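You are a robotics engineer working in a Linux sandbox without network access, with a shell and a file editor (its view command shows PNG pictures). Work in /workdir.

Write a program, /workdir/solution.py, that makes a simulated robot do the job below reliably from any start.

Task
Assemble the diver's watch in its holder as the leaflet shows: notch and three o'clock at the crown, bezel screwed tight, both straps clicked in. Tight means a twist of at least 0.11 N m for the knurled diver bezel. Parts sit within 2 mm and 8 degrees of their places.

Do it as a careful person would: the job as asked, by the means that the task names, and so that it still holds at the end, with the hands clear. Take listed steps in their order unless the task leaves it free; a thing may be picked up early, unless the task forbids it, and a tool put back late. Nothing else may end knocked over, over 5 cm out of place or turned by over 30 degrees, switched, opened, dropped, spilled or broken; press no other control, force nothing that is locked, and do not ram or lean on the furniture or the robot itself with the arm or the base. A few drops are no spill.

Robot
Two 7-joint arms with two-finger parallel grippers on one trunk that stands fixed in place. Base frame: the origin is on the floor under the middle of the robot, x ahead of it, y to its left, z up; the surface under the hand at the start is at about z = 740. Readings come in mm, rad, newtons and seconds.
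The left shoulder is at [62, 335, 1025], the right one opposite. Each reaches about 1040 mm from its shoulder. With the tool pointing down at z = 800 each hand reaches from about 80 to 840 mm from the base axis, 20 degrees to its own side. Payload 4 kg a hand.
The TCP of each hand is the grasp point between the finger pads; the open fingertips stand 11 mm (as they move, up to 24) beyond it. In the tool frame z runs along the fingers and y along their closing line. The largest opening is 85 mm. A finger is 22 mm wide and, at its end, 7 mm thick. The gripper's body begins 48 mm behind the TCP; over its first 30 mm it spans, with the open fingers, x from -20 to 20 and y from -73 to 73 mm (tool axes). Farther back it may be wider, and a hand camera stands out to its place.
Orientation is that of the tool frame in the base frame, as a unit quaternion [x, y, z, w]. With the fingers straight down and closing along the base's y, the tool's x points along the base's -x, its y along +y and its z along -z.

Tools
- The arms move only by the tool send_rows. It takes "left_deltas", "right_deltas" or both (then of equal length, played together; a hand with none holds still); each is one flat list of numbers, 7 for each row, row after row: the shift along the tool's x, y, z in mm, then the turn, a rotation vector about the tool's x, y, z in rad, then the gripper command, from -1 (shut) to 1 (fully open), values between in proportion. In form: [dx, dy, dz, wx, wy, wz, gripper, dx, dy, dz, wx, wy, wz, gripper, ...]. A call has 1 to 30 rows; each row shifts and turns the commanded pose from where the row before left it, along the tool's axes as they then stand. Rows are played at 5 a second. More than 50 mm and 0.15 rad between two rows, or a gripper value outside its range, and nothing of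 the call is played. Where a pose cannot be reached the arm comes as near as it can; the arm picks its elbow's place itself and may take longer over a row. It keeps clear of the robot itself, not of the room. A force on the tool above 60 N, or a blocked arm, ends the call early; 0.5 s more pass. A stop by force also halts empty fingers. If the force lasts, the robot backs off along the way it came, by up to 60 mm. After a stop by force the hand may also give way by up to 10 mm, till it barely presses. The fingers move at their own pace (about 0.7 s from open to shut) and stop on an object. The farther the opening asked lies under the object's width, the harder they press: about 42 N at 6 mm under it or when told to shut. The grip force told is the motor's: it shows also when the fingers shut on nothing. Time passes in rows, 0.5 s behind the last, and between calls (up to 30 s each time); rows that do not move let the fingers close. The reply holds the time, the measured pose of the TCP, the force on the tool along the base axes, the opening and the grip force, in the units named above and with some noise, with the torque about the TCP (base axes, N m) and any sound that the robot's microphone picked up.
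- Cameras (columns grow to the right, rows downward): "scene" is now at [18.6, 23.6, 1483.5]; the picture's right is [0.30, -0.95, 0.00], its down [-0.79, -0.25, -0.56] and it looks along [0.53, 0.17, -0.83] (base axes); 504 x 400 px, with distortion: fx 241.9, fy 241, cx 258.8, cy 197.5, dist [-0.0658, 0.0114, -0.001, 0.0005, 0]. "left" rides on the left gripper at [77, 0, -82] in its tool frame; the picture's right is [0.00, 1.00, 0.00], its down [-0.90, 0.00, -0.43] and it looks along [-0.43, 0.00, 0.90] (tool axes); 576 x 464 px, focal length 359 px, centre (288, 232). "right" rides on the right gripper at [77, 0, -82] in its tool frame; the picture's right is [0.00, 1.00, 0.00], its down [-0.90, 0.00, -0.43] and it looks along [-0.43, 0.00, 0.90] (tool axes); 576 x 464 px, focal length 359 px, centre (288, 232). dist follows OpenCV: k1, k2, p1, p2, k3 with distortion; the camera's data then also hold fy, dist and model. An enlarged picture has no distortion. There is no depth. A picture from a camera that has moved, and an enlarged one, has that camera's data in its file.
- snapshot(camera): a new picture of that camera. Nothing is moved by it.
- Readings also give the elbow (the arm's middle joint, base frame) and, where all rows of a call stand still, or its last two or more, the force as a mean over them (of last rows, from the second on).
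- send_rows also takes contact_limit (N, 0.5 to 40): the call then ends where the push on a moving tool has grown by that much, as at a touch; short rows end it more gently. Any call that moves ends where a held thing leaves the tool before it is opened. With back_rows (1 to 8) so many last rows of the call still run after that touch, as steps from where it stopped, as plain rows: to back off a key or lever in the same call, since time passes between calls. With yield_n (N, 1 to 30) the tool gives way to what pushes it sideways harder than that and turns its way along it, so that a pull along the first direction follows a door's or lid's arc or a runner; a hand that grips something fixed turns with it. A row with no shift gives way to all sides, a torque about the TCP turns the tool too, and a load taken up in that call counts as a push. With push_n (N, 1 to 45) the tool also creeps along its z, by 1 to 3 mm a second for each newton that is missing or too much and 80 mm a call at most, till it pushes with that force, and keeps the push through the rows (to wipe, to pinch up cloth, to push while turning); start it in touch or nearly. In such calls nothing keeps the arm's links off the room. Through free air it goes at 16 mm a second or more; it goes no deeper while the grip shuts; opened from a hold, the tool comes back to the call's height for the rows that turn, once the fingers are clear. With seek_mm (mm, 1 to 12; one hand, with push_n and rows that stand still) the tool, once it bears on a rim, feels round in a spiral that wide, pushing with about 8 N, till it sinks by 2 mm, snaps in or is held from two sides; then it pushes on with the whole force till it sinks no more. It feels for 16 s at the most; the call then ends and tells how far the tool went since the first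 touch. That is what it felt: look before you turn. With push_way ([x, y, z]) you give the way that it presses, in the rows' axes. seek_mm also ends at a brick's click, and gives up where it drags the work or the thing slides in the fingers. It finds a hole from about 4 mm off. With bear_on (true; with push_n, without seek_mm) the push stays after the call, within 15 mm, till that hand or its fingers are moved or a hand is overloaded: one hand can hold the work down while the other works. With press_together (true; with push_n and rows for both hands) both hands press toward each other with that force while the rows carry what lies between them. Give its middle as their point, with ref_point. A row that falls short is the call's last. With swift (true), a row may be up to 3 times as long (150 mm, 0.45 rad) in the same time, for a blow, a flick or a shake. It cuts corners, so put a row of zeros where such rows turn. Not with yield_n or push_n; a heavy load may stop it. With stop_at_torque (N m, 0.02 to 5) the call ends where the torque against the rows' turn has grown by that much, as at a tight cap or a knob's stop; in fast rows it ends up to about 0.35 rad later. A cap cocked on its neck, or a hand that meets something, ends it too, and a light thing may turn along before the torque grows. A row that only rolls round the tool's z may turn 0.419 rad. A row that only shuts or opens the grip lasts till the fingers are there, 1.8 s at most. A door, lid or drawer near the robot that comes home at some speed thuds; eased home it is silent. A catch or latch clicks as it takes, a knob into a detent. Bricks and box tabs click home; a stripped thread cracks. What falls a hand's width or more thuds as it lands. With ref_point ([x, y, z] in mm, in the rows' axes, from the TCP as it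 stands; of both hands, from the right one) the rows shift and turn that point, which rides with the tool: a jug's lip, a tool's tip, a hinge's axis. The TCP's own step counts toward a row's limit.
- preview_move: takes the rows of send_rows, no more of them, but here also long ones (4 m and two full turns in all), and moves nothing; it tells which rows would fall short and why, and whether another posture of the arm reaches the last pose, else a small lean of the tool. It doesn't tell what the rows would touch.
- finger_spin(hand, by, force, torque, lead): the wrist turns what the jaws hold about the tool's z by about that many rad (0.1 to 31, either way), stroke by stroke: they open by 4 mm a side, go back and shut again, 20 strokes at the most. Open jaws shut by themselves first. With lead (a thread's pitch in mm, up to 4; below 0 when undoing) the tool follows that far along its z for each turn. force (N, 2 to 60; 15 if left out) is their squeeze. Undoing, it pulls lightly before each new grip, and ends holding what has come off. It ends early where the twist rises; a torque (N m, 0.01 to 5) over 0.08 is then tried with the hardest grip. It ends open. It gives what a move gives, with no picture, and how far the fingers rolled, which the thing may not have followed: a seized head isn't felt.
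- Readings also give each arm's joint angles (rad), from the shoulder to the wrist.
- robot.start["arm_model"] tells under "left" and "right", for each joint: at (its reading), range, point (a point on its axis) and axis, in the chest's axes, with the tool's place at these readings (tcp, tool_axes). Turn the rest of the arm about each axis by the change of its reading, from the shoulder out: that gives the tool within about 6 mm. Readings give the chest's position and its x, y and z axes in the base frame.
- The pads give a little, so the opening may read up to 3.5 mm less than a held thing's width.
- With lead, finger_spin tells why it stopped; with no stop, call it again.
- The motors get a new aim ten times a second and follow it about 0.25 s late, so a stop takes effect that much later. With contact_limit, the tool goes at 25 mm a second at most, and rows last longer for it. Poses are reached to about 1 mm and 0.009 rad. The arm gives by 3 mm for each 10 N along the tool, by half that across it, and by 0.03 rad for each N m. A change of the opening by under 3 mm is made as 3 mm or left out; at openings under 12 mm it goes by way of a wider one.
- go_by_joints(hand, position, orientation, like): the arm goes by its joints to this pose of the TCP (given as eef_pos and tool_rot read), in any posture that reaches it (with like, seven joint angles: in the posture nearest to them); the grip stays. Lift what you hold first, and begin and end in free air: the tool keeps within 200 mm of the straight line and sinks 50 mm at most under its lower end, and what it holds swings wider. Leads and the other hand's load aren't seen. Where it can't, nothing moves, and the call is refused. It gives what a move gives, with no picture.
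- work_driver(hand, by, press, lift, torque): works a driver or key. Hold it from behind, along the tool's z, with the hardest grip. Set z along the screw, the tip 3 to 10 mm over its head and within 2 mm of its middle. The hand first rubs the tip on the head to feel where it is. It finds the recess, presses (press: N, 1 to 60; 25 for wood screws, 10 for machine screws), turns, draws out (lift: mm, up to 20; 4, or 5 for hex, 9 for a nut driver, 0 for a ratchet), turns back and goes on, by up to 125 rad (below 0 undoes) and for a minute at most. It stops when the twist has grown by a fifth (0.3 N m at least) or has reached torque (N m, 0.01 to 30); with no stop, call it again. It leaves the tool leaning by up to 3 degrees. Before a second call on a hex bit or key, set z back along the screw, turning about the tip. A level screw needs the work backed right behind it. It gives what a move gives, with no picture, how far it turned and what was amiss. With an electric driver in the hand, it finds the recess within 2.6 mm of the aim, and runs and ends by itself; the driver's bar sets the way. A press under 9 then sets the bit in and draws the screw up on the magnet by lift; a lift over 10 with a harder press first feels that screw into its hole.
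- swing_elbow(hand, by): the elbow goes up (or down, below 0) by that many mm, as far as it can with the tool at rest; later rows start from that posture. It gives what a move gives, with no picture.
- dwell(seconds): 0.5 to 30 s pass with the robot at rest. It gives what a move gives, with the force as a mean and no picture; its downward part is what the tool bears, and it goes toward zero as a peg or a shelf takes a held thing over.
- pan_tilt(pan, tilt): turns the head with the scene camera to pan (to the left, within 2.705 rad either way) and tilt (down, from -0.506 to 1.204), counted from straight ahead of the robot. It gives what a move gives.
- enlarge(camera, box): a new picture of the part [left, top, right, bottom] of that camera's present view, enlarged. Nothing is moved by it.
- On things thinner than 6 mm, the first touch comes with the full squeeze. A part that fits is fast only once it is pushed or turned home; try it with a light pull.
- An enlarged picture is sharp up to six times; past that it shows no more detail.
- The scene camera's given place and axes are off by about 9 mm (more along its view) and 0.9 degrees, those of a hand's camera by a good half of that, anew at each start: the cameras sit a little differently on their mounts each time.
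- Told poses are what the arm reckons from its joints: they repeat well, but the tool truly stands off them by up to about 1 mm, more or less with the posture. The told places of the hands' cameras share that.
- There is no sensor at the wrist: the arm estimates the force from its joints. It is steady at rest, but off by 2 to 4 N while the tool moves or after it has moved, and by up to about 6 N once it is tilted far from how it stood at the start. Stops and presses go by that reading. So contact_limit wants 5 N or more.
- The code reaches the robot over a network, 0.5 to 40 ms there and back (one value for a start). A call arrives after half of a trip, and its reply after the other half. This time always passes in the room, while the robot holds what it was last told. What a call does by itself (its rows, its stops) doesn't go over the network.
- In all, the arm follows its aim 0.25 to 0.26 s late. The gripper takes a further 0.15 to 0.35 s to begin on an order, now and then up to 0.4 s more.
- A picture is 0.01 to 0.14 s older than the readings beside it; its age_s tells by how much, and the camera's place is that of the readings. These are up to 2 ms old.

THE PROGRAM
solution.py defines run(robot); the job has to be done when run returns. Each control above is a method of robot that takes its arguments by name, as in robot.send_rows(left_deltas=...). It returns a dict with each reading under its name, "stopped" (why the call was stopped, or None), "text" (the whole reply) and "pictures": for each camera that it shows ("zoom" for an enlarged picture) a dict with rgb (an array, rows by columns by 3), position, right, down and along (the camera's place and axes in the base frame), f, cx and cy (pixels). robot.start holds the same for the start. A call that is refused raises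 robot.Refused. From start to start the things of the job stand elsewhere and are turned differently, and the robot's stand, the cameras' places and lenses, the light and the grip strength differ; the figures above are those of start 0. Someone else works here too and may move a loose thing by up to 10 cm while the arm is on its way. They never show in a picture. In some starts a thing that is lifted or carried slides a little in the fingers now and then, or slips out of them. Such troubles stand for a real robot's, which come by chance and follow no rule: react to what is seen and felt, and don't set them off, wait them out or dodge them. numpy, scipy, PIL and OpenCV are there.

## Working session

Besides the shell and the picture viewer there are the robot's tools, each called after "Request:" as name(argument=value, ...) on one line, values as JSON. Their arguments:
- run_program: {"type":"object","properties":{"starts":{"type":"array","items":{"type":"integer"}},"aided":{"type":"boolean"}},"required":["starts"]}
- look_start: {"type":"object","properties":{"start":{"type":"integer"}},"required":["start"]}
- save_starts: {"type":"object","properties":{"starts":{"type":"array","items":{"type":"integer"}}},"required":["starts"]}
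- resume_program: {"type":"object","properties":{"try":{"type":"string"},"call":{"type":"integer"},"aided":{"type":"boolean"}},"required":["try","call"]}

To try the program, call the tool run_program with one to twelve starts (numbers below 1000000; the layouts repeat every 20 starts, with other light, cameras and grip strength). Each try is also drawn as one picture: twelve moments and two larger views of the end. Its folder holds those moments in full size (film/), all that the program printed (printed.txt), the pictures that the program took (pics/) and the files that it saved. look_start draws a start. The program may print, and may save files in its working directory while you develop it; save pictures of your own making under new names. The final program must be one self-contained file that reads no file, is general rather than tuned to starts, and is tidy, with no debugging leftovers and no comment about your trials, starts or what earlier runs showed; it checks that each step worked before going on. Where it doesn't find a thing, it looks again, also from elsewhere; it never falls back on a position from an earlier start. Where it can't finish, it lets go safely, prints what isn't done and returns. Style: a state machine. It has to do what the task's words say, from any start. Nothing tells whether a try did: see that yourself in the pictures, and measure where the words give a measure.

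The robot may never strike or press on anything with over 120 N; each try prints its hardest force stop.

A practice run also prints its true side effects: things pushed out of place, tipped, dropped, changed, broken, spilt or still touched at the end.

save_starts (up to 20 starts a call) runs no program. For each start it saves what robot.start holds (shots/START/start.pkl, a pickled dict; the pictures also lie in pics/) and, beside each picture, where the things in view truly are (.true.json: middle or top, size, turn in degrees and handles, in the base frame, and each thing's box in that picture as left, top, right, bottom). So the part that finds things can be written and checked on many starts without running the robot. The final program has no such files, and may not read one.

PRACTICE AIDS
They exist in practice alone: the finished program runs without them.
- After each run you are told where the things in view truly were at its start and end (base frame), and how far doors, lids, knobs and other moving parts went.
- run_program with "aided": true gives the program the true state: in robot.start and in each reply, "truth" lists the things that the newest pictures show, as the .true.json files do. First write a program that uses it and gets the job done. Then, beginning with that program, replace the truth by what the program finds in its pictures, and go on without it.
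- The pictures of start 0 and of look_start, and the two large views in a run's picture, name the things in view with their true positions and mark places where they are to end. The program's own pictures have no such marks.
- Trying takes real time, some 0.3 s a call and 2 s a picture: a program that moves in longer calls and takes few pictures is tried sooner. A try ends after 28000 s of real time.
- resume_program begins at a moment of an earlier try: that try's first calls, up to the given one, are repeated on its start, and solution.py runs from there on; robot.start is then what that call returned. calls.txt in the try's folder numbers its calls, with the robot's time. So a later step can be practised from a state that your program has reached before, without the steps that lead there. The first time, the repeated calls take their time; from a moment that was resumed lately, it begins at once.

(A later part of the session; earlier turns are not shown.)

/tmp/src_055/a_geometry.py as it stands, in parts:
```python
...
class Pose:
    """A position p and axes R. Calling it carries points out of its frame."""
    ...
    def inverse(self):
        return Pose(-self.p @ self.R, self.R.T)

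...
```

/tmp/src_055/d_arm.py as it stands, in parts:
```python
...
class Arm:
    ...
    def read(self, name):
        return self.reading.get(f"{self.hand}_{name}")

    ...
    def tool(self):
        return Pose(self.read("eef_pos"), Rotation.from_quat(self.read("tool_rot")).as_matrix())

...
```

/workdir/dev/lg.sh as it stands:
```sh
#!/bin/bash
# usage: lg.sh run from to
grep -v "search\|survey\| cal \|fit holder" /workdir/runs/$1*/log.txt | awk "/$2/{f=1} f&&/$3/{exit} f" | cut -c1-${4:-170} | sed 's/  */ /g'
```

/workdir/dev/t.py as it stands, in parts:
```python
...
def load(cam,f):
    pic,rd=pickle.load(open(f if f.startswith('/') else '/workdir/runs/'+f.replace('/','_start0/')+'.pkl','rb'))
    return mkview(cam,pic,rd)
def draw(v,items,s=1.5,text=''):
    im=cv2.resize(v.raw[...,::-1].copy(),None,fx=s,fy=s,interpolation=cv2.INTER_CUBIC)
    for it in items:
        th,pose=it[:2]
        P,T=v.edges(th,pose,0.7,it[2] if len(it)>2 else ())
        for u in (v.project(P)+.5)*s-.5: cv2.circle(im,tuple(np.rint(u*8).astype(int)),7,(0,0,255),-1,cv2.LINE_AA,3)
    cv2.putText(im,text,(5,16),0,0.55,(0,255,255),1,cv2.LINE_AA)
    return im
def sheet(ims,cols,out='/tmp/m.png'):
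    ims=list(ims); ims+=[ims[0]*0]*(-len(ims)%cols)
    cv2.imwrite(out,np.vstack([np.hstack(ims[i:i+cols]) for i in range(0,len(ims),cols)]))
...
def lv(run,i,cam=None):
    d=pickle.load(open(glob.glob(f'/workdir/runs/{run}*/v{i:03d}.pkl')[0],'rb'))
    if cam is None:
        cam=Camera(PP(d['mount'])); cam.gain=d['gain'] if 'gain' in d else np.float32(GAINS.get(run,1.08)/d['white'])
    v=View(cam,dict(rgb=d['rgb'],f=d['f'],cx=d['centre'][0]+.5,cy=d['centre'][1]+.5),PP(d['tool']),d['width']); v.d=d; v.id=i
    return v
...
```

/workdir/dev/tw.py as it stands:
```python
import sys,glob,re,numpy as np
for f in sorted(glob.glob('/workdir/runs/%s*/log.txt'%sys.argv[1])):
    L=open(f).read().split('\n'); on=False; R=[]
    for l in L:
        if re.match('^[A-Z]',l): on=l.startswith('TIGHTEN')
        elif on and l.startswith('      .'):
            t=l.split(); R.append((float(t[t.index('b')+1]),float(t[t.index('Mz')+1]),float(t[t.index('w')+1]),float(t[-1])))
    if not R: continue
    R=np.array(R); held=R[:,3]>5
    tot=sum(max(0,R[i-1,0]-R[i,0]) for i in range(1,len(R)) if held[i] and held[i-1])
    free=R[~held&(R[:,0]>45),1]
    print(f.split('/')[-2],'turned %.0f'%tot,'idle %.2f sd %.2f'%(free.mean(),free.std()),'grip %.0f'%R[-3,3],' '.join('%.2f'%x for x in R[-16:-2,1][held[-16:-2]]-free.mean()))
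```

Request:
run_program(starts=[110,111,112,113,114,115,116,117,118,119])

```text
start 110: the program ran to its end; ended at 774 s after 575 calls; force stops 0; side effects: none; picture: runs/060_start110/film.png
truly, at the start (base frame, mm): steel diver case middle [679.0, 284.0, 765.0], turned -94.0 degrees; notched casing ring middle [647.0, 361.0, 761.0], turned -94.0 degrees; blue dial movement middle [586.0, 291.0, 763.0], turned -94.0 degrees; stemmed diver crown middle [692.0, 59.0, 763.0], turned -81.0 degrees; orange dial ring middle [537.0, 369.0, 760.0], turned -94.0 degrees; thick diver crystal middle [497.0, 298.0, 761.0], turned -94.0 degrees; knurled diver bezel middle [703.0, -18.0, 763.0], turned -81.0 degrees; short diver strap middle [557.0, 33.0, 762.0], turned -81.0 degrees; long diver strap middle [565.0, -39.0, 761.0], turned -81.0 degrees; clock battery middle [457.0, -227.0, 761.0], turned -90.0 degrees; strap parts board middle [604.0, 3.0, 752.0], turned -81.0 degrees; rubber shaft washer middle [457.0, -305.0, 760.0], turned -90.0 degrees; case parts board middle [594.0, 327.0, 750.0], turned -94.0 degrees; washer board middle [457.0, -315.0, 750.0], turned -90.0 degrees; brass shaft washer middle [457.0, -360.0, 760.0], turned -90.0 degrees
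truly, at the end (base frame, mm): steel diver case middle [570.0, 156.0, 770.0], turned -90.0 degrees; notched casing ring middle [570.0, 157.0, 768.0], turned -91.0 degrees; blue dial movement middle [571.0, 156.0, 769.0], turned -91.0 degrees; stemmed diver crown middle [570.0, 137.0, 768.0], turned -90.0 degrees; orange dial ring middle [570.0, 157.0, 773.0], turned -91.0 degrees; thick diver crystal middle [570.0, 156.0, 775.0], turned -91.0 degrees; knurled diver bezel middle [570.0, 156.0, 775.0], turned 173.0 degrees; short diver strap middle [639.0, 157.0, 769.0], turned -89.0 degrees; long diver strap middle [489.0, 158.0, 768.0], turned -91.0 degrees; strap parts board middle [604.0, 3.0, 752.0], turned -81.0 degrees; case parts board middle [594.0, 327.0, 750.0], turned -94.0 degrees; knurled shaft nut middle [457.0, -415.0, 762.0], turned -90.0 degrees; brass shaft washer middle [457.0, -360.0, 760.0], turned -90.0 degrees; rubber shaft washer middle [457.0, -305.0, 760.0], turned -90.0 degrees; washer board middle [457.0, -315.0, 750.0], turned -90.0 degrees; clock battery middle [457.0, -227.0, 761.0], turned -90.0 degrees
The watch is assembled.

start 111: the program ran to its end; ended at 969 s after 702 calls; force stops 0; side effects: none; picture: runs/060_start111/film.png
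truly, at the start (base frame, mm): steel diver case middle [534.0, 264.0, 765.0], turned -88.0 degrees; notched casing ring middle [493.0, 336.0, 761.0], turned -88.0 degrees; blue dial movement middle [441.0, 260.0, 763.0], turned -88.0 degrees; stemmed diver crown middle [555.0, 79.0, 763.0], turned -87.0 degrees; orange dial ring middle [383.0, 332.0, 760.0], turned -88.0 degrees; thick diver crystal middle [351.0, 257.0, 761.0], turned -88.0 degrees; knurled diver bezel middle [559.0, 1.0, 763.0], turned -87.0 degrees; short diver strap middle [418.0, 66.0, 762.0], turned -87.0 degrees; long diver strap middle [419.0, -6.0, 761.0], turned -87.0 degrees; strap parts board middle [462.0, 33.0, 752.0], turned -87.0 degrees; clock battery middle [357.0, -227.0, 761.0], turned -90.0 degrees; case parts board middle [445.0, 296.0, 750.0], turned -88.0 degrees; rubber shaft washer middle [357.0, -305.0, 760.0], turned -90.0 degrees; blue dial pan middle [520.0, -330.0, 760.0], turned -90.0 degrees; washer board middle [357.0, -315.0, 750.0], turned -90.0 degrees; dial rest middle [520.0, -330.0, 746.0], turned -90.0 degrees
truly, at the end (base frame, mm): steel diver case middle [470.0, 156.0, 770.0], turned -90.0 degrees; notched casing ring middle [470.0, 156.0, 768.0], turned -92.0 degrees; blue dial movement middle [470.0, 156.0, 769.0], turned -90.0 degrees; stemmed diver crown middle [470.0, 136.0, 768.0], turned -90.0 degrees; orange dial ring middle [470.0, 156.0, 773.0], turned -92.0 degrees; thick diver crystal middle [470.0, 156.0, 775.0], turned -91.0 degrees; knurled diver bezel middle [470.0, 156.0, 775.0], turned -121.0 degrees; short diver strap middle [539.0, 157.0, 769.0], turned -89.0 degrees; long diver strap middle [389.0, 157.0, 768.0], turned -91.0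 degrees; strap parts board middle [462.0, 33.0, 752.0], turned -87.0 degrees; case parts board middle [445.0, 296.0, 750.0], turned -88.0 degrees; blue dial pan middle [520.0, -330.0, 760.0], turned -90.0 degrees; knurled shaft nut middle [357.0, -415.0, 762.0], turned -90.0 degrees; brass shaft washer middle [357.0, -360.0, 760.0], turned -90.0 degrees; dial rest middle [520.0, -330.0, 746.0], turned -90.0 degrees; rubber shaft washer middle [357.0, -305.0, 760.0], turned -90.0 degrees
The watch is assembled.

start 112: the program ran to its end; ended at 798 s after 568 calls; force stops 0; side effects: none; picture: runs/060_start112/film.png
truly, at the start (base frame, mm): steel diver case middle [548.0, 285.0, 765.0], turned -85.0 degrees; notched casing ring middle [503.0, 356.0, 761.0], turned -85.0 degrees; blue dial movement middle [456.0, 277.0, 763.0], turned -85.0 degrees; stemmed diver crown middle [548.0, -8.0, 763.0], turned -114.0 degrees; orange dial ring middle [394.0, 345.0, 760.0], turned -85.0 degrees; thick diver crystal middle [366.0, 268.0, 761.0], turned -85.0 degrees; knurled diver bezel middle [517.0, -79.0, 763.0], turned -114.0 degrees; short diver strap middle [420.0, 42.0, 762.0], turned -114.0 degrees; long diver strap middle [388.0, -23.0, 761.0], turned -114.0 degrees; case parts board middle [457.0, 313.0, 750.0], turned -85.0 degrees; strap parts board middle [444.0, -8.0, 752.0], turned -114.0 degrees; clock battery middle [307.0, -227.0, 761.0], turned -90.0 degrees; rubber shaft washer middle [307.0, -305.0, 760.0], turned -90.0 degrees; washer board middle [307.0, -315.0, 750.0], turned -90.0 degrees; blue dial pan middle [470.0, -330.0, 760.0], turned -90.0 degrees; dial rest middle [470.0, -330.0, 746.0], turned -90.0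 degrees
truly, at the end (base frame, mm): steel diver case middle [420.0, 156.0, 770.0], turned -90.0 degrees; notched casing ring middle [420.0, 156.0, 768.0], turned -90.0 degrees; blue dial movement middle [420.0, 156.0, 769.0], turned -91.0 degrees; stemmed diver crown middle [420.0, 136.0, 768.0], turned -89.0 degrees; orange dial ring middle [420.0, 156.0, 773.0], turned -90.0 degrees; thick diver crystal middle [420.0, 156.0, 775.0], turned -93.0 degrees; knurled diver bezel middle [420.0, 156.0, 775.0], turned -121.0 degrees; short diver strap middle [489.0, 157.0, 769.0], turned -89.0 degrees; long diver strap middle [338.0, 157.0, 768.0], turned -91.0 degrees; case parts board middle [457.0, 313.0, 750.0], turned -85.0 degrees; strap parts board middle [444.0, -8.0, 752.0], turned -114.0 degrees; knurled shaft nut middle [307.0, -415.0, 762.0], turned -90.0 degrees; brass shaft washer middle [307.0, -360.0, 760.0], turned -90.0 degrees; rubber shaft washer middle [307.0, -305.0, 760.0], turned -90.0 degrees; blue dial pan middle [470.0, -330.0, 760.0], turned -90.0 degrees; washer board middle [307.0, -315.0, 750.0], turned -90.0 degrees
The watch is assembled.

start 113: the program ran to its end; ended at 903 s after 682 calls; force stops 0; side effects: none; picture: runs/060_start113/film.png
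truly, at the start (base frame, mm): steel diver case middle [615.0, 305.0, 765.0], turned -105.0 degrees; notched casing ring middle [598.0, 387.0, 761.0], turned -105.0 degrees; blue dial movement middle [525.0, 330.0, 763.0], turned -105.0 degrees; stemmed diver crown middle [609.0, 28.0, 763.0], turned -110.0 degrees; orange dial ring middle [492.0, 416.0, 760.0], turned -105.0 degrees; thick diver crystal middle [439.0, 354.0, 761.0], turned -105.0 degrees; knurled diver bezel middle [582.0, -45.0, 763.0], turned -110.0 degrees; short diver strap middle [477.0, 69.0, 762.0], turned -110.0 degrees; long diver strap middle [451.0, 2.0, 761.0], turned -110.0 degrees; strap parts board middle [505.0, 21.0, 752.0], turned -110.0 degrees; case parts board middle [540.0, 363.0, 750.0], turned -105.0 degrees; clock battery middle [407.0, -177.0, 761.0], turned -90.0 degrees; rubber shaft washer middle [407.0, -255.0, 760.0], turned -90.0 degrees; washer board middle [407.0, -265.0, 750.0], turned -90.0 degrees; brass shaft washer middle [407.0, -310.0, 760.0], turned -90.0 degrees
truly, at the end (base frame, mm): steel diver case middle [520.0, 206.0, 770.0], turned -90.0 degrees; notched casing ring middle [520.0, 206.0, 768.0], turned -90.0 degrees; blue dial movement middle [520.0, 206.0, 769.0], turned -91.0 degrees; stemmed diver crown middle [520.0, 186.0, 768.0], turned -90.0 degrees; orange dial ring middle [520.0, 206.0, 773.0], turned -92.0 degrees; thick diver crystal middle [520.0, 206.0, 775.0], turned -92.0 degrees; knurled diver bezel middle [520.0, 206.0, 775.0], turned -128.0 degrees; short diver strap middle [589.0, 208.0, 769.0], turned -87.0 degrees; long diver strap middle [438.0, 205.0, 768.0], turned -89.0 degrees; case parts board middle [540.0,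 363.0, 750.0], turned -105.0 degrees; strap parts board middle [505.0, 21.0, 752.0], turned -110.0 degrees; knurled shaft nut middle [407.0, -365.0, 762.0], turned -90.0 degrees; brass shaft washer middle [407.0, -310.0, 760.0], turned -90.0 degrees; rubber shaft washer middle [407.0, -255.0, 760.0], turned -90.0 degrees; washer board middle [407.0, -265.0, 750.0], turned -90.0 degrees; leaflet middle [826.0, 262.0, 873.0], turned -92.0 degrees
The watch is assembled.

start 114: the program ran to its end; ended at 713 s after 519 calls; force stops 0; side effects: none; picture: runs/060_start114/film.png
truly, at the start (base frame, mm): steel diver case middle [513.0, 252.0, 765.0], turned -87.0 degrees; notched casing ring middle [471.0, 324.0, 761.0], turned -87.0 degrees; blue dial movement middle [421.0, 247.0, 763.0], turned -87.0 degrees; stemmed diver crown middle [590.0, -23.0, 763.0], turned -116.0 degrees; orange dial ring middle [361.0, 318.0, 760.0], turned -87.0 degrees; knurled diver bezel middle [555.0, -92.0, 763.0], turned -116.0 degrees; short diver strap middle [464.0, 33.0, 762.0], turned -116.0 degrees; long diver strap middle [430.0, -30.0, 761.0], turned -116.0 degrees; case parts board middle [424.0, 283.0, 750.0], turned -87.0 degrees; strap parts board middle [486.0, -18.0, 752.0], turned -116.0 degrees; clock battery middle [357.0, -227.0, 761.0], turned -90.0 degrees; rubber shaft washer middle [357.0, -305.0, 760.0], turned -90.0 degrees; leaflet middle [780.0, 164.0, 873.0], turned -91.0 degrees; blue dial pan middle [520.0, -330.0, 760.0], turned -90.0 degrees; washer board middle [357.0, -315.0, 750.0], turned -90.0 degrees; dial rest middle [520.0, -330.0, 746.0], turned -90.0 degrees
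truly, at the end (base frame, mm): steel diver case middle [470.0, 156.0, 770.0], turned -90.0 degrees; notched casing ring middle [470.0, 156.0, 768.0], turned -90.0 degrees; blue dial movement middle [470.0, 156.0, 769.0], turned -91.0 degrees; stemmed diver crown middle [470.0, 136.0, 768.0], turned -89.0 degrees; orange dial ring middle [470.0, 156.0, 773.0], turned -91.0 degrees; thick diver crystal middle [470.0, 156.0, 775.0], turned -91.0 degrees; knurled diver bezel middle [470.0, 156.0, 775.0], turned -119.0 degrees; short diver strap middle [539.0, 157.0, 769.0], turned -89.0 degrees; long diver strap middle [388.0, 156.0, 768.0], turned -90.0 degrees; case parts board middle [424.0, 283.0, 750.0], turned -87.0 degrees; strap parts board middle [486.0, -18.0, 752.0], turned -116.0 degrees; knurled shaft nut middle [357.0, -415.0, 762.0], turned -90.0 degrees; blue dial pan middle [520.0, -330.0, 760.0], turned -90.0 degrees; brass shaft washer middle [357.0, -360.0, 760.0], turned -90.0 degrees; rubber shaft washer middle [357.0, -305.0, 760.0], turned -90.0 degrees; dial rest middle [520.0, -330.0, 746.0], turned -90.0 degrees
The watch is assembled.

start 115: the program ran to its end; ended at 714 s after 513 calls; force stops 0; side effects: none; picture: runs/060_start115/film.png
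truly, at the start (base frame, mm): steel diver case middle [620.0, 250.0, 765.0], turned -99.0 degrees; notched casing ring middle [593.0, 329.0, 761.0], turned -99.0 degrees; blue dial movement middle [528.0, 264.0, 763.0], turned -99.0 degrees; stemmed diver crown middle [648.0, 38.0, 763.0], turned -82.0 degrees; orange dial ring middle [485.0, 345.0, 760.0], turned -99.0 degrees; thick diver crystal middle [439.0, 277.0, 761.0], turned -99.0 degrees; knurled diver bezel middle [659.0, -39.0, 763.0], turned -82.0 degrees; short diver strap middle [512.0, 12.0, 762.0], turned -82.0 degrees; long diver strap middle [520.0, -59.0, 761.0], turned -82.0 degrees; strap parts board middle [560.0, -17.0, 752.0], turned -82.0 degrees; clock battery middle [457.0, -227.0, 761.0], turned -90.0 degrees; case parts board middle [538.0, 299.0, 750.0], turned -99.0 degrees; rubber shaft washer middle [457.0, -305.0, 760.0], turned -90.0 degrees; washer board middle [457.0, -315.0, 750.0], turned -90.0 degrees; brass shaft washer middle [457.0, -360.0, 760.0], turned -90.0 degrees
truly, at the end (base frame, mm): steel diver case middle [570.0, 156.0, 770.0], turned -90.0 degrees; notched casing ring middle [570.0, 156.0, 768.0], turned -91.0 degrees; blue dial movement middle [570.0, 156.0, 769.0], turned -91.0 degrees; stemmed diver crown middle [570.0, 136.0, 768.0], turned -90.0 degrees; orange dial ring middle [570.0, 156.0, 773.0], turned -91.0 degrees; thick diver crystal middle [570.0, 156.0, 775.0], turned -91.0 degrees; knurled diver bezel middle [570.0, 156.0, 775.0], turned -123.0 degrees; short diver strap middle [639.0, 156.0, 769.0], turned -90.0 degrees; long diver strap middle [489.0, 156.0, 768.0], turned -90.0 degrees; case parts board middle [538.0, 299.0, 750.0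], turned -99.0 degrees; strap parts board middle [560.0, -17.0, 752.0], turned -82.0 degrees; knurled shaft nut middle [457.0, -415.0, 762.0], turned -90.0 degrees; brass shaft washer middle [457.0, -360.0, 760.0], turned -90.0 degrees; rubber shaft washer middle [457.0, -305.0, 760.0], turned -90.0 degrees; washer board middle [457.0, -315.0, 750.0], turned -90.0 degrees; clock battery middle [457.0, -227.0, 761.0], turned -90.0 degrees
The watch is assembled.

start 116: the program ran to its end; ended at 754 s after 533 calls; force stops 0; side effects: none; picture: runs/060_start116/film.png
truly, at the start (base frame, mm): steel diver case middle [575.0, 335.0, 765.0], turned -97.0 degrees; notched casing ring middle [547.0, 413.0, 761.0], turned -97.0 degrees; blue dial movement middle [483.0, 347.0, 763.0], turned -97.0 degrees; stemmed diver crown middle [624.0, 172.0, 763.0], turned -75.0 degrees; orange dial ring middle [438.0, 427.0, 760.0], turned -97.0 degrees; thick diver crystal middle [394.0, 358.0, 761.0], turned -97.0 degrees; knurled diver bezel middle [644.0, 97.0, 763.0], turned -75.0 degrees; short diver strap middle [492.0, 131.0, 762.0], turned -75.0 degrees; long diver strap middle [509.0, 61.0, 761.0], turned -75.0 degrees; clock battery middle [407.0, -127.0, 761.0], turned -90.0 degrees; strap parts board middle [543.0, 107.0, 752.0], turned -75.0 degrees; rubber shaft washer middle [407.0, -205.0, 760.0], turned -90.0 degrees; washer board middle [407.0, -215.0, 750.0], turned -90.0 degrees; case parts board middle [492.0, 382.0, 750.0], turned -97.0 degrees; brass shaft washer middle [407.0, -260.0, 760.0], turned -90.0 degrees; blue dial pan middle [570.0, -230.0, 760.0], turned -90.0 degrees
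truly, at the end (base frame, mm): steel diver case middle [520.0, 256.0, 770.0], turned -90.0 degrees; notched casing ring middle [520.0, 256.0, 768.0], turned -91.0 degrees; blue dial movement middle [520.0, 256.0, 769.0], turned -92.0 degrees; stemmed diver crown middle [520.0, 236.0, 768.0], turned -90.0 degrees; orange dial ring middle [520.0, 256.0, 773.0], turned -90.0 degrees; thick diver crystal middle [520.0, 256.0, 775.0], turned -86.0 degrees; knurled diver bezel middle [520.0, 256.0, 775.0], turned -123.0 degrees; short diver strap middle [589.0, 257.0, 769.0], turned -88.0 degrees; long diver strap middle [439.0, 256.0, 768.0], turned -90.0 degrees; case parts board middle [492.0, 382.0, 750.0], turned -97.0 degrees; strap parts board middle [543.0, 107.0, 752.0], turned -75.0 degrees; knurled shaft nut middle [407.0, -315.0, 762.0], turned -90.0 degrees; brass shaft washer middle [407.0, -260.0, 760.0], turned -90.0 degrees; rubber shaft washer middle [407.0, -205.0, 760.0], turned -90.0 degrees; washer board middle [407.0, -215.0, 750.0], turned -90.0 degrees; wooden clock case middle [579.0, -415.0, 751.0], turned -90.0 degrees
The watch is assembled.

start 117: the program ran to its end; ended at 768 s after 540 calls; force stops 0; side effects: none; picture: runs/060_start117/film.png
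truly, at the start (base frame, mm): steel diver case middle [598.0, 296.0, 765.0], turned -77.0 degrees; notched casing ring middle [544.0, 359.0, 761.0], turned -77.0 degrees; blue dial movement middle [508.0, 274.0, 763.0], turned -77.0 degrees; stemmed diver crown middle [566.0, 72.0, 763.0], turned -79.0 degrees; orange dial ring middle [437.0, 334.0, 760.0], turned -77.0 degrees; thick diver crystal middle [420.0, 253.0, 761.0], turned -77.0 degrees; knurled diver bezel middle [582.0, -4.0, 763.0], turned -79.0 degrees; short diver strap middle [433.0, 40.0, 762.0], turned -79.0 degrees; long diver strap middle [444.0, -32.0, 761.0], turned -79.0 degrees; strap parts board middle [481.0, 13.0, 752.0], turned -79.0 degrees; clock battery middle [407.0, -227.0, 761.0], turned -90.0 degrees; rubber shaft washer middle [407.0, -305.0, 760.0], turned -90.0 degrees; case parts board middle [505.0, 310.0, 750.0], turned -77.0 degrees; washer board middle [407.0, -315.0, 750.0], turned -90.0 degrees; brass shaft washer middle [407.0, -360.0, 760.0], turned -90.0 degrees; blue dial pan middle [570.0, -330.0, 760.0], turned -90.0 degrees
truly, at the end (base frame, mm): steel diver case middle [520.0, 156.0, 770.0], turned -90.0 degrees; notched casing ring middle [520.0, 156.0, 768.0], turned -90.0 degrees; blue dial movement middle [520.0, 156.0, 769.0], turned -91.0 degrees; stemmed diver crown middle [520.0, 136.0, 768.0], turned -91.0 degrees; orange dial ring middle [520.0, 156.0, 773.0], turned -91.0 degrees; thick diver crystal middle [520.0, 156.0, 775.0], turned -91.0 degrees; knurled diver bezel middle [520.0, 156.0, 775.0], turned -119.0 degrees; short diver strap middle [589.0, 157.0, 769.0], turned -88.0 degrees; long diver strap middle [439.0, 156.0, 768.0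], turned -90.0 degrees; strap parts board middle [481.0, 13.0, 752.0], turned -79.0 degrees; case parts board middle [505.0, 310.0, 750.0], turned -77.0 degrees; knurled shaft nut middle [407.0, -415.0, 762.0], turned -90.0 degrees; brass shaft washer middle [407.0, -360.0, 760.0], turned -90.0 degrees; rubber shaft washer middle [407.0, -305.0, 760.0], turned -90.0 degrees; washer board middle [407.0, -315.0, 750.0], turned -90.0 degrees; clock battery middle [407.0, -227.0, 761.0], turned -90.0 degrees
The watch is assembled.

start 118: the program ran to its end; ended at 871 s after 637 calls; force stops 0; side effects: none; picture: runs/060_start118/film.png
truly, at the start (base frame, mm): steel diver case middle [628.0, 296.0, 765.0], turned -103.0 degrees; notched casing ring middle [608.0, 377.0, 761.0], turned -103.0 degrees; blue dial movement middle [538.0, 317.0, 763.0], turned -103.0 degrees; stemmed diver crown middle [572.0, 64.0, 763.0], turned -107.0 degrees; orange dial ring middle [501.0, 402.0, 760.0], turned -103.0 degrees; thick diver crystal middle [450.0, 338.0, 761.0], turned -103.0 degrees; knurled diver bezel middle [549.0, -10.0, 763.0], turned -107.0 degrees; short diver strap middle [439.0, 98.0, 762.0], turned -107.0 degrees; long diver strap middle [415.0, 30.0, 761.0], turned -107.0 degrees; strap parts board middle [469.0, 52.0, 752.0], turned -107.0 degrees; clock battery middle [407.0, -177.0, 761.0], turned -90.0 degrees; case parts board middle [551.0, 351.0, 750.0], turned -103.0 degrees; rubber shaft washer middle [407.0, -255.0, 760.0], turned -90.0 degrees; washer board middle [407.0, -265.0, 750.0], turned -90.0 degrees; brass shaft washer middle [407.0, -310.0, 760.0], turned -90.0 degrees; blue dial pan middle [570.0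, -280.0, 760.0], turned -90.0 degrees
truly, at the end (base frame, mm): steel diver case middle [520.0, 206.0, 770.0], turned -90.0 degrees; notched casing ring middle [519.0, 206.0, 768.0], turned -91.0 degrees; blue dial movement middle [520.0, 206.0, 769.0], turned -91.0 degrees; stemmed diver crown middle [520.0, 186.0, 768.0], turned -90.0 degrees; orange dial ring middle [520.0, 206.0, 773.0], turned -91.0 degrees; thick diver crystal middle [520.0, 206.0, 775.0], turned -91.0 degrees; knurled diver bezel middle [520.0, 206.0, 775.0], turned -120.0 degrees; short diver strap middle [589.0, 206.0, 769.0], turned -91.0 degrees; long diver strap middle [438.0, 206.0, 768.0], turned -90.0 degrees; strap parts board middle [469.0, 52.0, 752.0], turned -107.0 degrees; case parts board middle [551.0, 351.0, 750.0], turned -103.0 degrees; knurled shaft nut middle [407.0, -365.0, 762.0], turned -90.0 degrees; brass shaft washer middle [407.0, -310.0, 760.0], turned -90.0 degrees; rubber shaft washer middle [407.0, -255.0, 760.0], turned -90.0 degrees; washer board middle [407.0, -265.0, 750.0], turned -90.0 degrees; clock battery middle [407.0, -177.0, 761.0], turned -90.0 degrees
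The watch is assembled.

start 119: the program ran to its end; ended at 301 s after 162 calls; force stops 0; side effects: none; picture: runs/060_start119/film.png
truly, at the start (base frame, mm): steel diver case middle [534.0, 286.0, 765.0], turned -96.0 degrees; notched casing ring middle [504.0, 364.0, 761.0], turned -96.0 degrees; blue dial movement middle [442.0, 296.0, 763.0], turned -96.0 degrees; stemmed diver crown middle [497.0, 107.0, 763.0], turned -69.0 degrees; orange dial ring middle [395.0, 375.0, 760.0], turned -96.0 degrees; thick diver crystal middle [352.0, 305.0, 761.0], turned -96.0 degrees; knurled diver bezel middle [525.0, 35.0, 763.0], turned -69.0 degrees; short diver strap middle [371.0, 52.0, 762.0], turned -69.0 degrees; long diver strap middle [395.0, -16.0, 761.0], turned -69.0 degrees; strap parts board middle [424.0, 34.0, 752.0], turned -69.0 degrees; case parts board middle [450.0, 331.0, 750.0], turned -96.0 degrees; clock battery middle [357.0, -177.0, 761.0], turned -90.0 degrees; rubber shaft washer middle [357.0, -255.0, 760.0], turned -90.0 degrees; washer board middle [357.0, -265.0, 750.0], turned -90.0 degrees
truly, at the end (base frame, mm): steel diver case middle [504.0, 235.0, 765.0], turned -87.0 degrees; notched casing ring middle [504.0, 364.0, 761.0], turned -96.0 degrees; blue dial movement middle [442.0, 296.0, 763.0], turned -96.0 degrees; stemmed diver crown middle [497.0, 107.0, 763.0], turned -69.0 degrees; orange dial ring middle [395.0, 375.0, 760.0], turned -96.0 degrees; thick diver crystal middle [352.0, 305.0, 761.0], turned -96.0 degrees; knurled diver bezel middle [525.0, 35.0, 763.0], turned -69.0 degrees; short diver strap middle [371.0, 52.0, 762.0], turned -69.0 degrees; long diver strap middle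 [395.0, -16.0, 761.0], turned -69.0 degrees; case parts board middle [450.0, 331.0, 750.0], turned -96.0 degrees; leaflet middle [743.0, 115.0, 873.0], turned -84.0 degrees; knurled shaft nut middle [357.0, -365.0, 762.0], turned -90.0 degrees; brass shaft washer middle [357.0, -310.0, 760.0], turned -90.0 degrees; strap parts board middle [424.0, 34.0, 752.0], turned -69.0 degrees; rubber shaft washer middle [357.0, -255.0, 760.0], turned -90.0 degrees; washer board middle [357.0, -265.0, 750.0], turned -90.0 degrees
SET_DOWN, case: stopped in row 5 (left hand): the held thing left the tool; the commanded pose is now the measured one
SET_DOWN, case: stopped in row 6 (left hand): the held thing left the tool; the commanded pose is now the measured one
The case is nowhere to be seen.
Not done: case, casing ring, movement, crown, dial ring, crystal, bezel, short strap, long strap
```

```bash
cd /workdir; grep FINAL runs/060*/log.txt | sed 's/runs.060_//; s/.log.txt: *FINAL//; s/  */ /g' | paste - - | cut -c1-170; python3 dev/pre.py 060 | cut -c1-190; grep -c "^CENTRE" runs/060*/log.txt | cut -d: -f2 | xargs;  python3 dev/tw.py 060
```

```text
start110 short strap [-1.11 0.27 0.56] yaw 1.3 tilt 0.5 0.51	start110 long strap [-0.85 -0.22 0.81] yaw -1.2 tilt 0.2 0.63
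start111 short strap [-1.17 0.36 0.51] yaw 0.9 tilt 0.6 0.50	start111 long strap [-0.25 -1.41 -0.06] yaw -0.2 tilt 1.0 0.63
start112 short strap [-1.15 -0.03 -0.53] yaw 0.9 tilt 1.4 0.53	start112 long strap [-1.14 -0.4 0.66] yaw -1.3 tilt 0.4 0.65
start113 short strap [-1.89 0.24 0.38] yaw 2.4 tilt 1.1 0.53	start113 long strap [-0.18 -0.4 -0.33] yaw 0.4 tilt 1.0 0.61
start114 short strap [-0.93 0.21 0.51] yaw 1.1 tilt 0.6 0.53	start114 long strap [-0.41 -0.33 0.34] yaw -0.0 tilt 0.4 0.71
start115 short strap [-0.82 1.04 -0.5 ] yaw 0.2 tilt 1.2 0.48	start115 long strap [-0.45 -1.51 -0.7 ] yaw -0.2 tilt 1.3 0.55
start116 short strap [-1.47 0.41 -0.11] yaw 1.5 tilt 1.7 0.46	start116 long strap [-0.32 -0.21 -0.64] yaw 0.3 tilt 2.1 0.62
start117 short strap [-1.15 0.39 0.21] yaw 1.3 tilt 0.6 0.51	start117 long strap [-0.64 -0.32 -0.28] yaw -0.2 tilt 1.3 0.60
start118 short strap [0.63 0.43 0.88] yaw -0.8 tilt 0.3 0.48	start118 long strap [-0.97 -1.43 -0.36] yaw -0.6 tilt 1.0 0.58
start110 7 case x 0.4 yaw 0.5 strap [ 0.5 -0.1  1.2] -0.4 | x [-0.3 -0.   0.1  0.1  0.4  0.4  0.3] Fx [ 0 -2 -2 -3 -2 -2 -1] Fz 18 b [90.6 90.8]
start110 8 case x 0.3 yaw -0.5 strap [0.1 0.  0.7] 0.5 | x [-0.1  0.1  0.1  0.2  0.3  0.4  0.4  0.5  0.4  0.5] Fx [ 0 -1  0 -1 -2 -2 -2 -2 -1 -2] Fz 38 b [89.6 89.4]
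start111 7 case x 0.4 yaw 0.2 strap [ 1.1 -0.1  1.3] -0.8 | x [ 0.   0.2  0.2  0.3  0.3  0.4  0.4 -0. ] Fx [ 0 -1 -2 -1 -1 -1 -2 -2] Fz 26 b [90.3 90.4]
start111 8 case x 0.3 yaw -0.4 strap [0.5 0.  1.5] 0.3 | x [0.2 0.3 0.3 0.4 0.4 0.4 0.3] Fx [-1 -2 -1 -2 -2 -2 -2] Fz 28 b [89.7 89.6]
start112 7 case x -0.0 yaw -0.1 strap [-0.6  0.3  0.9] 0.5 | x [0.4 0.5 0.5 0.2 0.2 0.3] Fx [1 0 0 0 1 1] Fz 22 b [89.5 89.5]
start112 8 case x 0.0 yaw 0.0 strap [0.3 0.1 1.3] -0.2 | x [ 0.  -0.1 -0.   0.2  0.2  0.3  0.7  0.4] Fx [ 0  0 -1 -2  0  0 -1 -1] Fz 37 b [90.1 89.8]
start113 7 case x 0.5 yaw -0.3 strap [ 0.  -0.3  1.1] 0.1 | x [-0.1  0.5  0.6  0.7  0.8  0.9  0.9  0.9  0.7] Fx [-2 -1  0 -1 -1 -2 -1 -1 -1] Fz 30 b [89.6 89.6]
start113 8 case x 0.1 yaw 0.1 strap [0.6 0.2 1.2] 0.3 | x [0.4 0.5 0.5 0.4 0.4 0.2] Fx [0 1 1 1 0 0] Fz 21 b [89.9 89.9]
start114 7 case x 0.4 yaw -0.2 strap [-0.6 -0.3  0.8] -0.2 | x [0.4 0.4 0.6 0.7 0.8 0.8 1.  0.8] Fx [ 0  0 -1 -1 -1  0  0  0] Fz 27 b [89.6 89.6]
start114 8 case x 0.3 yaw -0.0 strap [-0.5  0.3  0.6] 0.1 | x [0.4 0.4 0.4 0.4 0.2] Fx [1 1 2 1 1] Fz 18 b [90.  89.9]
start115 7 case x 0.3 yaw -0.0 strap [-0.  -0.1  1.3] 0.2 | x [0.8 0.8 0.8 0.8 0.8 0.7 0.8 0.7 0.5] Fx [3 2 2 2 3 3 3 2 2] Fz 25 b [90.2 90.2]
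start115 8 case x 0.4 yaw 0.4 strap [-0.4 -0.8  0.4] -0.2 | x [1.2 1.1 1.1 1.1 1.  1.  0.9 0.8 1. ] Fx [2 1 2 2 2 2 3 2 2] Fz 34 b [90.4 90.3]
start116 7 case x 0.1 yaw 0.4 strap [ 0.1 -0.2  0.9] -0.3 | x [-0.  -0.   0.   0.2  0.3  0.3  0.4] Fx [ 1  0 -1 -1  0  0  0] Fz 22 b [90.4 90.4]
start116 8 case x 0.0 yaw -0.0 strap [-0.1  0.   1.1] 0.2 | x [-0.  -0.1 -0.1 -0.   0.2] Fx [ 0  0  0  0 -1] Fz 17 b [90.1 90.2]
start117 7 case x 0.4 yaw 0.1 strap [-0.1 -0.4  1.3] 0.5 | x [0.3 0.3 0.4 0.4 0.5 0.5 0.5 0.6 0.4 0.3] Fx [-1 -2 -2 -2 -2 -2 -2 -2 -1 -1] Fz 30 b [90.  90.1]
start117 8 case x 0.4 yaw 0.4 strap [-0.1  0.   0.6] 0.6 | x [0.7 0.8 0.8 0.7 0.8 0.7] Fx [ 0 -1 -1 -1 -2  0] Fz 21 b [90.6 90.5]
start118 7 case x 0.2 yaw -0.5 strap [1.3 0.1 1.5] -1.8 | x [0.2 0.3 0.3 0.4 0.4 0.5 0.5 0.5 0.5 0.5 0.5 0.5] Fx [ 0 -1 -1 -2 -2 -2 -2 -2 -3 -2 -2 -1] Fz 37 b [89.6 89.6]
start118 8 case x 0.6 yaw 0.1 strap [0.  0.1 0.6] 0.2 | x [0.9 0.7 0.7 0.7 0.8 0.8] Fx [ 0 -1 -1  0 -1 -2] Fz 25 b [90.3 90.4]
0 3 2 0 0 0 2 2 4 0
060_start110 turned 776 idle 0.03 sd 0.08 grip 34 -0.03 0.06 0.03 0.08 0.11 0.20 0.13 0.14 0.17 0.16 0.12 0.22 0.37 0.39
060_start111 turned 758 idle 0.03 sd 0.06 grip 38 -0.11 0.03 0.05 -0.02 0.00 0.05 0.01 0.09 0.21 0.23 0.23 0.29
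060_start112 turned 758 idle 0.07 sd 0.07 grip 38 -0.09 0.08 0.26 0.17 0.18 0.19 0.22 0.29 0.36
060_start113 turned 766 idle -0.00 sd 0.09 grip 34 -0.18 0.14 0.02 0.12 0.11 0.09 0.15 0.18 0.20 0.12 0.04 0.35 0.29 0.32
060_start114 turned 757 idle 0.17 sd 0.03 grip 33 -0.03 -0.07 0.03 -0.02 0.08 0.22 0.27 0.18 0.25 0.32
060_start115 turned 784 idle 0.07 sd 0.06 grip 36 -0.07 -0.03 -0.06 0.02 0.29 0.38 0.20
060_start116 turned 760 idle 0.04 sd 0.04 grip 27 0.07 0.12 0.11 0.18 0.11 0.14 0.24 0.21 0.24 0.23 0.27 0.31
060_start117 turned 753 idle 0.00 sd 0.07 grip 39 -0.00 -0.07 -0.01 -0.02 0.11 0.02 0.29 0.29 0.18
060_start118 turned 767 idle 0.09 sd 0.06 grip 36 0.03 0.05 -0.01 0.05 0.23 0.26 0.25 0.31 0.33
```

```bash
cd /workdir; dev/lg.sh 060_start119 "^SET_DOWN" "^LEAVE" 130 | cut -c1-130 | head -70; grep survey runs/060_start119/log.txt | tail -6
```

```text
SET_DOWN case call 59 t 104 cpu 31 w 46.5/19.4 
 ! 60 send_rows ['stopped in row 5 (left hand): the held thing left the tool; the commanded pose is now the measured one']
 TROUBLE Trouble('stopped in row 5 (left hand): the held thing left the tool; the commanded pose is now the measured one')
RECOVER case call 60 t 105 cpu 31 w 43.2/0.0 
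FIND case call 62 t 108 cpu 31 w 54.0/0.1 holder [470.33 204.86 764.61] yaw -90.0 tilt 0.0
 fit case [23, 24] [-81.33 64.44 -4.73] yaw -6.1 tilt 0.1 met 0.50 moved [-0.16 -0.39 -1.01] [-0.07 -0.12 -0. ]
 fit case [23, 24] [-81.33 64.46 -4.7 ] yaw -5.3 tilt 0.2 met 0.50 moved [-0. 0.02 0.03] [-0.04 -0.08 -0.28]
 fit case [23, 24] [-81.33 64.44 -4.73] yaw -6.1 tilt 0.1 met 0.50 moved [-0.16 -0.39 -1.01] [-0.07 -0.12 -0. ]
 fit case [23, 24] [-81.33 64.46 -4.72] yaw -6.0 tilt 0.2 met 0.50 moved [-0.15 0.27 -0.55] [11.89 -0.12 -0. ]
 fit case [23, 24] [-81.32 64.44 -4.74] yaw -6.0 tilt 0.1 met 0.50 moved [0.36 0.56 2.17] [ 5.9 -10.48 -0. ]
 fit case [23, 24] [-81.33 64.44 -4.71] yaw -6.1 tilt 0.1 met 0.50 moved [ 0.5 -0.2 0.84] [ -6.06 -10.5 -0. ]
 fit case [23, 24] [-81.33 64.46 -4.7 ] yaw -5.3 tilt 0.2 met 0.50 moved [-0.01 0.02 0.04] [-0.01 -0.11 -0.3 ]
 fit case [23, 24] [-81.38 64.42 -4.85] yaw -5.3 tilt 0.0 met 0.50 moved [-0.04 -0.05 0. ] [-0. -0. 0.01]
 elbow [340.1, 358.9, 1337.9] [529.1 236.5 809.8] [-0.082, 0.738, -0.436, 1.7, 0.408, 0.798, 1.114]
PICK case call 83 t 152 cpu 56 w 85.2/0.1 
 grip of 75 part [534.69 286.29 759.61] yaw -95.3 tilt 0.0 cost 0 side -5 tips [0. 0. 3.] w 46.3 pitch 0.0 grounded False prope
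 land 2 [ 0.13 -0.16 0.33] yaw 0.14 F [-0.8 -1.5 -1.4]
SET_DOWN case call 90 t 163 cpu 56 w 46.5/19.2 
 ! 92 send_rows ['stopped in row 6 (left hand): the held thing left the tool; the commanded pose is now the measured one']
 TROUBLE Trouble('stopped in row 6 (left hand): the held thing left the tool; the commanded pose is now the measured one')
RECOVER case call 92 t 166 cpu 56 w 43.2/0.0 
FIND case call 94 t 169 cpu 56 w 54.3/0.1 holder [470.33 204.86 764.61] yaw -90.0 tilt 0.0
 elbow [-59.0, 378.0, 1426.2] [ 344.7 249.2 1053. ] [0.337, -0.309, -0.093, 2.176, 0.194, 0.878, -0.525]
GIVE_UP case call 160 t 293 cpu 134 w 85.2/0.1 
    survey case [(533.0, 287.0, -96)]
    survey case []
    survey case []
    survey case [(627.0, 278.0, 172), (634.0, 220.0, 172)]
    survey case []
    survey case []
```

```bash
cd /workdir; dev/lg.sh 060_start118 "^LAY_ON short" "^CLICK" 130 | grep -v " \. \|fit case" | cut -c1-110 | grep -v "met 0.[0-2]" | awk '/fit short/{if(n++%4)next} {print}' | head -40; python3 - <<'E'
exec(open('/workdir/dev/t.py').read())
ims=[]
for i in range(26,50):
    v=lv('060_start119',i); print(i,v.d['state'],v.tool.p,round(v.f),end=' | ')
E
```

```text
LAY_ON short strap call 386 t 538 cpu 57 w 18.8/4.9 
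 fit short strap [58] [-0.24 68.8 23.87] yaw 0.6 tilt 1.2 met 0.31 moved [ 0.78 -0.02 -0.94] [ 0.08 1.1 -0.32]
 land 8 [-0.46 0.08 -0.29] yaw -0.00 F [ 0. -0.7 1. ]
 land 3 [ 0.15 -0.14 0.17] yaw 0.27 F [0.3 1. 2.4]
CHECK short strap call 409 t 564 cpu 57 w 31.6/0.1 
 fit short strap [60, 61] [ 0.36 67.18 3.47] yaw 0.4 tilt 1.2 met 0.48 moved [-0.6 0.09 -0.83] [-1.08 0.52 1.0
CENTRE short strap call 415 t 570 cpu 59 w 85.3/0.1 
 land 1 [-0.07 0.12 -0.16] yaw 0.02 F [1.3 1.4 2.1]
CHECK short strap call 422 t 584 cpu 59 w 28.8/0.0 
 fit short strap [62, 63] [ 1.76 67.28 3.36] yaw -1.6 tilt 1.0 met 0.47 moved [ 0.89 0.23 -4.94] [-0.78 0.67 -
CENTRE short strap call 428 t 590 cpu 62 w 85.3/0.0 
 land 3 [-0.3 -0.12 0.23] yaw -0.37 F [0. 0.7 0.1]
CHECK short strap call 437 t 606 cpu 62 w 28.8/0.1 
CENTRE short strap call 443 t 613 cpu 64 w 85.3/0.0 
 land 2 [-0.15 -0.27 -0.06] yaw -0.22 F [ 0. -0.8 1.1]
CHECK short strap call 451 t 627 cpu 65 w 28.8/0.0 
 fit short strap [66, 67] [ 2.06 67.22 3.57] yaw -2.3 tilt 0.8 met 0.43 moved [1.25 0.06 0.27] [-0.75 0.22 -1.
26 FIND [ 414.9  179.  1092.7] 944 | 27 FIND [ 414.9  179.  1092.7] 946 | 28 FIND [ 414.9  179.  1092.7] 944 | 29 FIND [ 414.9  179.  1092.7] 944 | 30 FIND [ 414.9  179.  1092.7] 946 | 31 FIND [ 414.9  179.  1092.7] 944 | 32 FIND [422.2 170.9 809.3] 506 | 33 FIND [471.7 205.9 809.8] 584 | 34 FIND [ 344.9  249.1 1052.7] 944 | 35 FIND [ 344.9  249.1 1052.7] 946 | 36 FIND [ 344.9  249.1 1052.7] 944 | 37 FIND [ 344.9  249.1 1052.7] 944 | 38 FIND [ 344.9  249.1 1052.7] 946 | 39 FIND [ 344.9  249.1 1052.7] 944 | 40 FIND [ 364.6   29.4 1053.3] 944 | 41 FIND [ 364.6   29.4 1053.3] 946 | 42 FIND [ 364.6   29.4 1053.3] 944 | 43 FIND [ 364.6   29.4 1053.3] 944 | 44 FIND [ 364.6   29.4 1053.3] 946 | 45 FIND [ 364.6   29.4 1053.3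] 944 | 46 FIND [578.2 243.4 810.1] 519 | 47 FIND [626.9 277.9 811.8] 603 | 48 FIND [584.6 184.4 811.2] 523 | 49 FIND [634.1 219.5 810.9] 599 | 
```

```bash
cd /workdir; python3 - <<'E'
exec(open('/workdir/dev/t.py').read())
sheet([draw(lv('060_start119',i),[],1.0,str(i)) for i in (32,33)],2)
E
```

```text
(no output)
```

View /tmp/m.png

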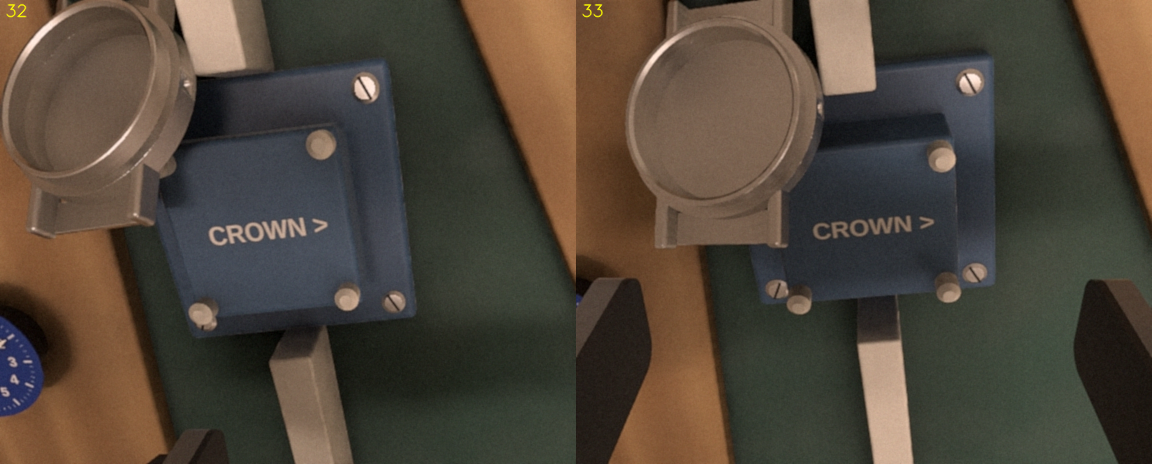

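```bash
cd /workdir; cat > dev/cen.py <<'E'
import sys,glob,re,pickle,numpy as np
exec(open('/workdir/src/a_geometry.py').read())
for d in sorted(glob.glob('/workdir/runs/%s*/'%sys.argv[1])):
    S=[]
    with open(d+'snap.pkl','rb') as f:
        while True:
            try: S.append(pickle.load(f))
            except EOFError: break
    for st in (7,8):
        out=[]
        for s in S:
            if s['step']==st and s['state'] in ('CENTRE','CLICK','SQUARE') and s['placed']:
                case=Pose(*s['case']); h=Pose(*s['holder']); part=Pose(*s['part']); o=(case*Pose((0,68.5 if st==7 else -81.25,2.1))).inverse()*part
                out.append('%s x%.1f yaw%.1f (case %.1f)'%(s['state'][:3],o.p[0],o.yaw,(h.inverse()*case).yaw))
        if len(out)>1: print(d[-4:-1],st,' > '.join(out))
E
python3 dev/cen.py 060; python3 dev/cen.py 055
```

```text
110 7 SQU x0.5 yaw-0.5 (case 0.7) > CLI x0.5 yaw-0.4 (case 0.5)
111 7 SQU x0.9 yaw-0.7 (case 0.9) > SQU x1.0 yaw-1.2 (case 1.0) > CEN x0.1 yaw-0.8 (case 0.2) > CEN x0.7 yaw-1.2 (case 0.6) > SQU x1.3 yaw-1.0 (case 1.4) > SQU x1.3 yaw-1.7 (case 1.5) > CEN x-0.5 yaw0.8 (case -0.4) > CLI x1.1 yaw-0.8 (case 0.2)
112 7 SQU x0.7 yaw-0.3 (case 1.1) > SQU x0.5 yaw-0.5 (case 1.1) > CEN x-0.1 yaw0.8 (case 0.3) > SQU x-2.2 yaw2.0 (case -1.2) > CEN x-0.8 yaw0.9 (case -0.1) > CLI x-0.6 yaw0.5 (case -0.1)
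113 7 SQU x-0.6 yaw0.6 (case -0.8) > CLI x0.0 yaw0.1 (case -0.3)
116 8 CEN x-0.5 yaw0.6 (case 0.4) > CEN x0.1 yaw0.8 (case 0.2) > CLI x-0.1 yaw0.2 (case -0.0)
117 7 SQU x-0.4 yaw-0.4 (case 1.0) > SQU x-0.6 yaw-0.3 (case 0.9) > SQU x-0.5 yaw0.1 (case 0.8) > CEN x-1.0 yaw1.2 (case 0.3) > CLI x-0.1 yaw0.5 (case 0.1)
117 8 CEN x0.1 yaw0.6 (case 0.4) > CLI x-0.1 yaw0.6 (case 0.4)
118 7 CEN x-0.6 yaw0.9 (case -0.7) > CEN x0.9 yaw-1.1 (case -0.5) > CEN x0.7 yaw-0.9 (case -0.6) > CLI x1.3 yaw-1.8 (case -0.5)
118 8 SQU x-0.9 yaw-0.6 (case 0.6) > SQU x-1.3 yaw-0.7 (case 1.1) > CEN x-0.2 yaw0.6 (case 0.0) > CLI x0.0 yaw0.2 (case 0.1)
100 7 SQU x-0.0 yaw-0.7 (case 1.0) > SQU x-1.4 yaw2.7 (case -1.4) > SQU x-1.6 yaw2.5 (case -1.5) > SQU x-1.7 yaw1.7 (case -0.8) > CEN x-1.8 yaw2.0 (case -0.9) > CLI x-0.7 yaw-0.4 (case -0.9)
101 7 CEN x1.3 yaw-0.9 (case 0.5) > CLI x-0.4 yaw0.3 (case 0.3)
102 7 SQU x0.3 yaw-0.6 (case 0.7) > CLI x-0.5 yaw1.3 (case -0.4)
103 8 CEN x-0.9 yaw-0.7 (case 0.5) > CEN x0.7 yaw0.5 (case 0.5) > CLI x0.5 yaw0.7 (case 0.3)
106 7 SQU x0.7 yaw-0.8 (case 0.8) > CLI x-0.6 yaw0.8 (case -0.5)
106 8 SQU x-1.1 yaw-0.9 (case 1.2) > CLI x0.0 yaw0.3 (case 0.3)
109 7 CEN x-0.7 yaw0.4 (case -0.1) > CLI x-0.0 yaw-0.4 (case 0.0)
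109 8 SQU x0.7 yaw0.9 (case -0.7) > CLI x0.3 yaw0.6 (case -0.5)
```

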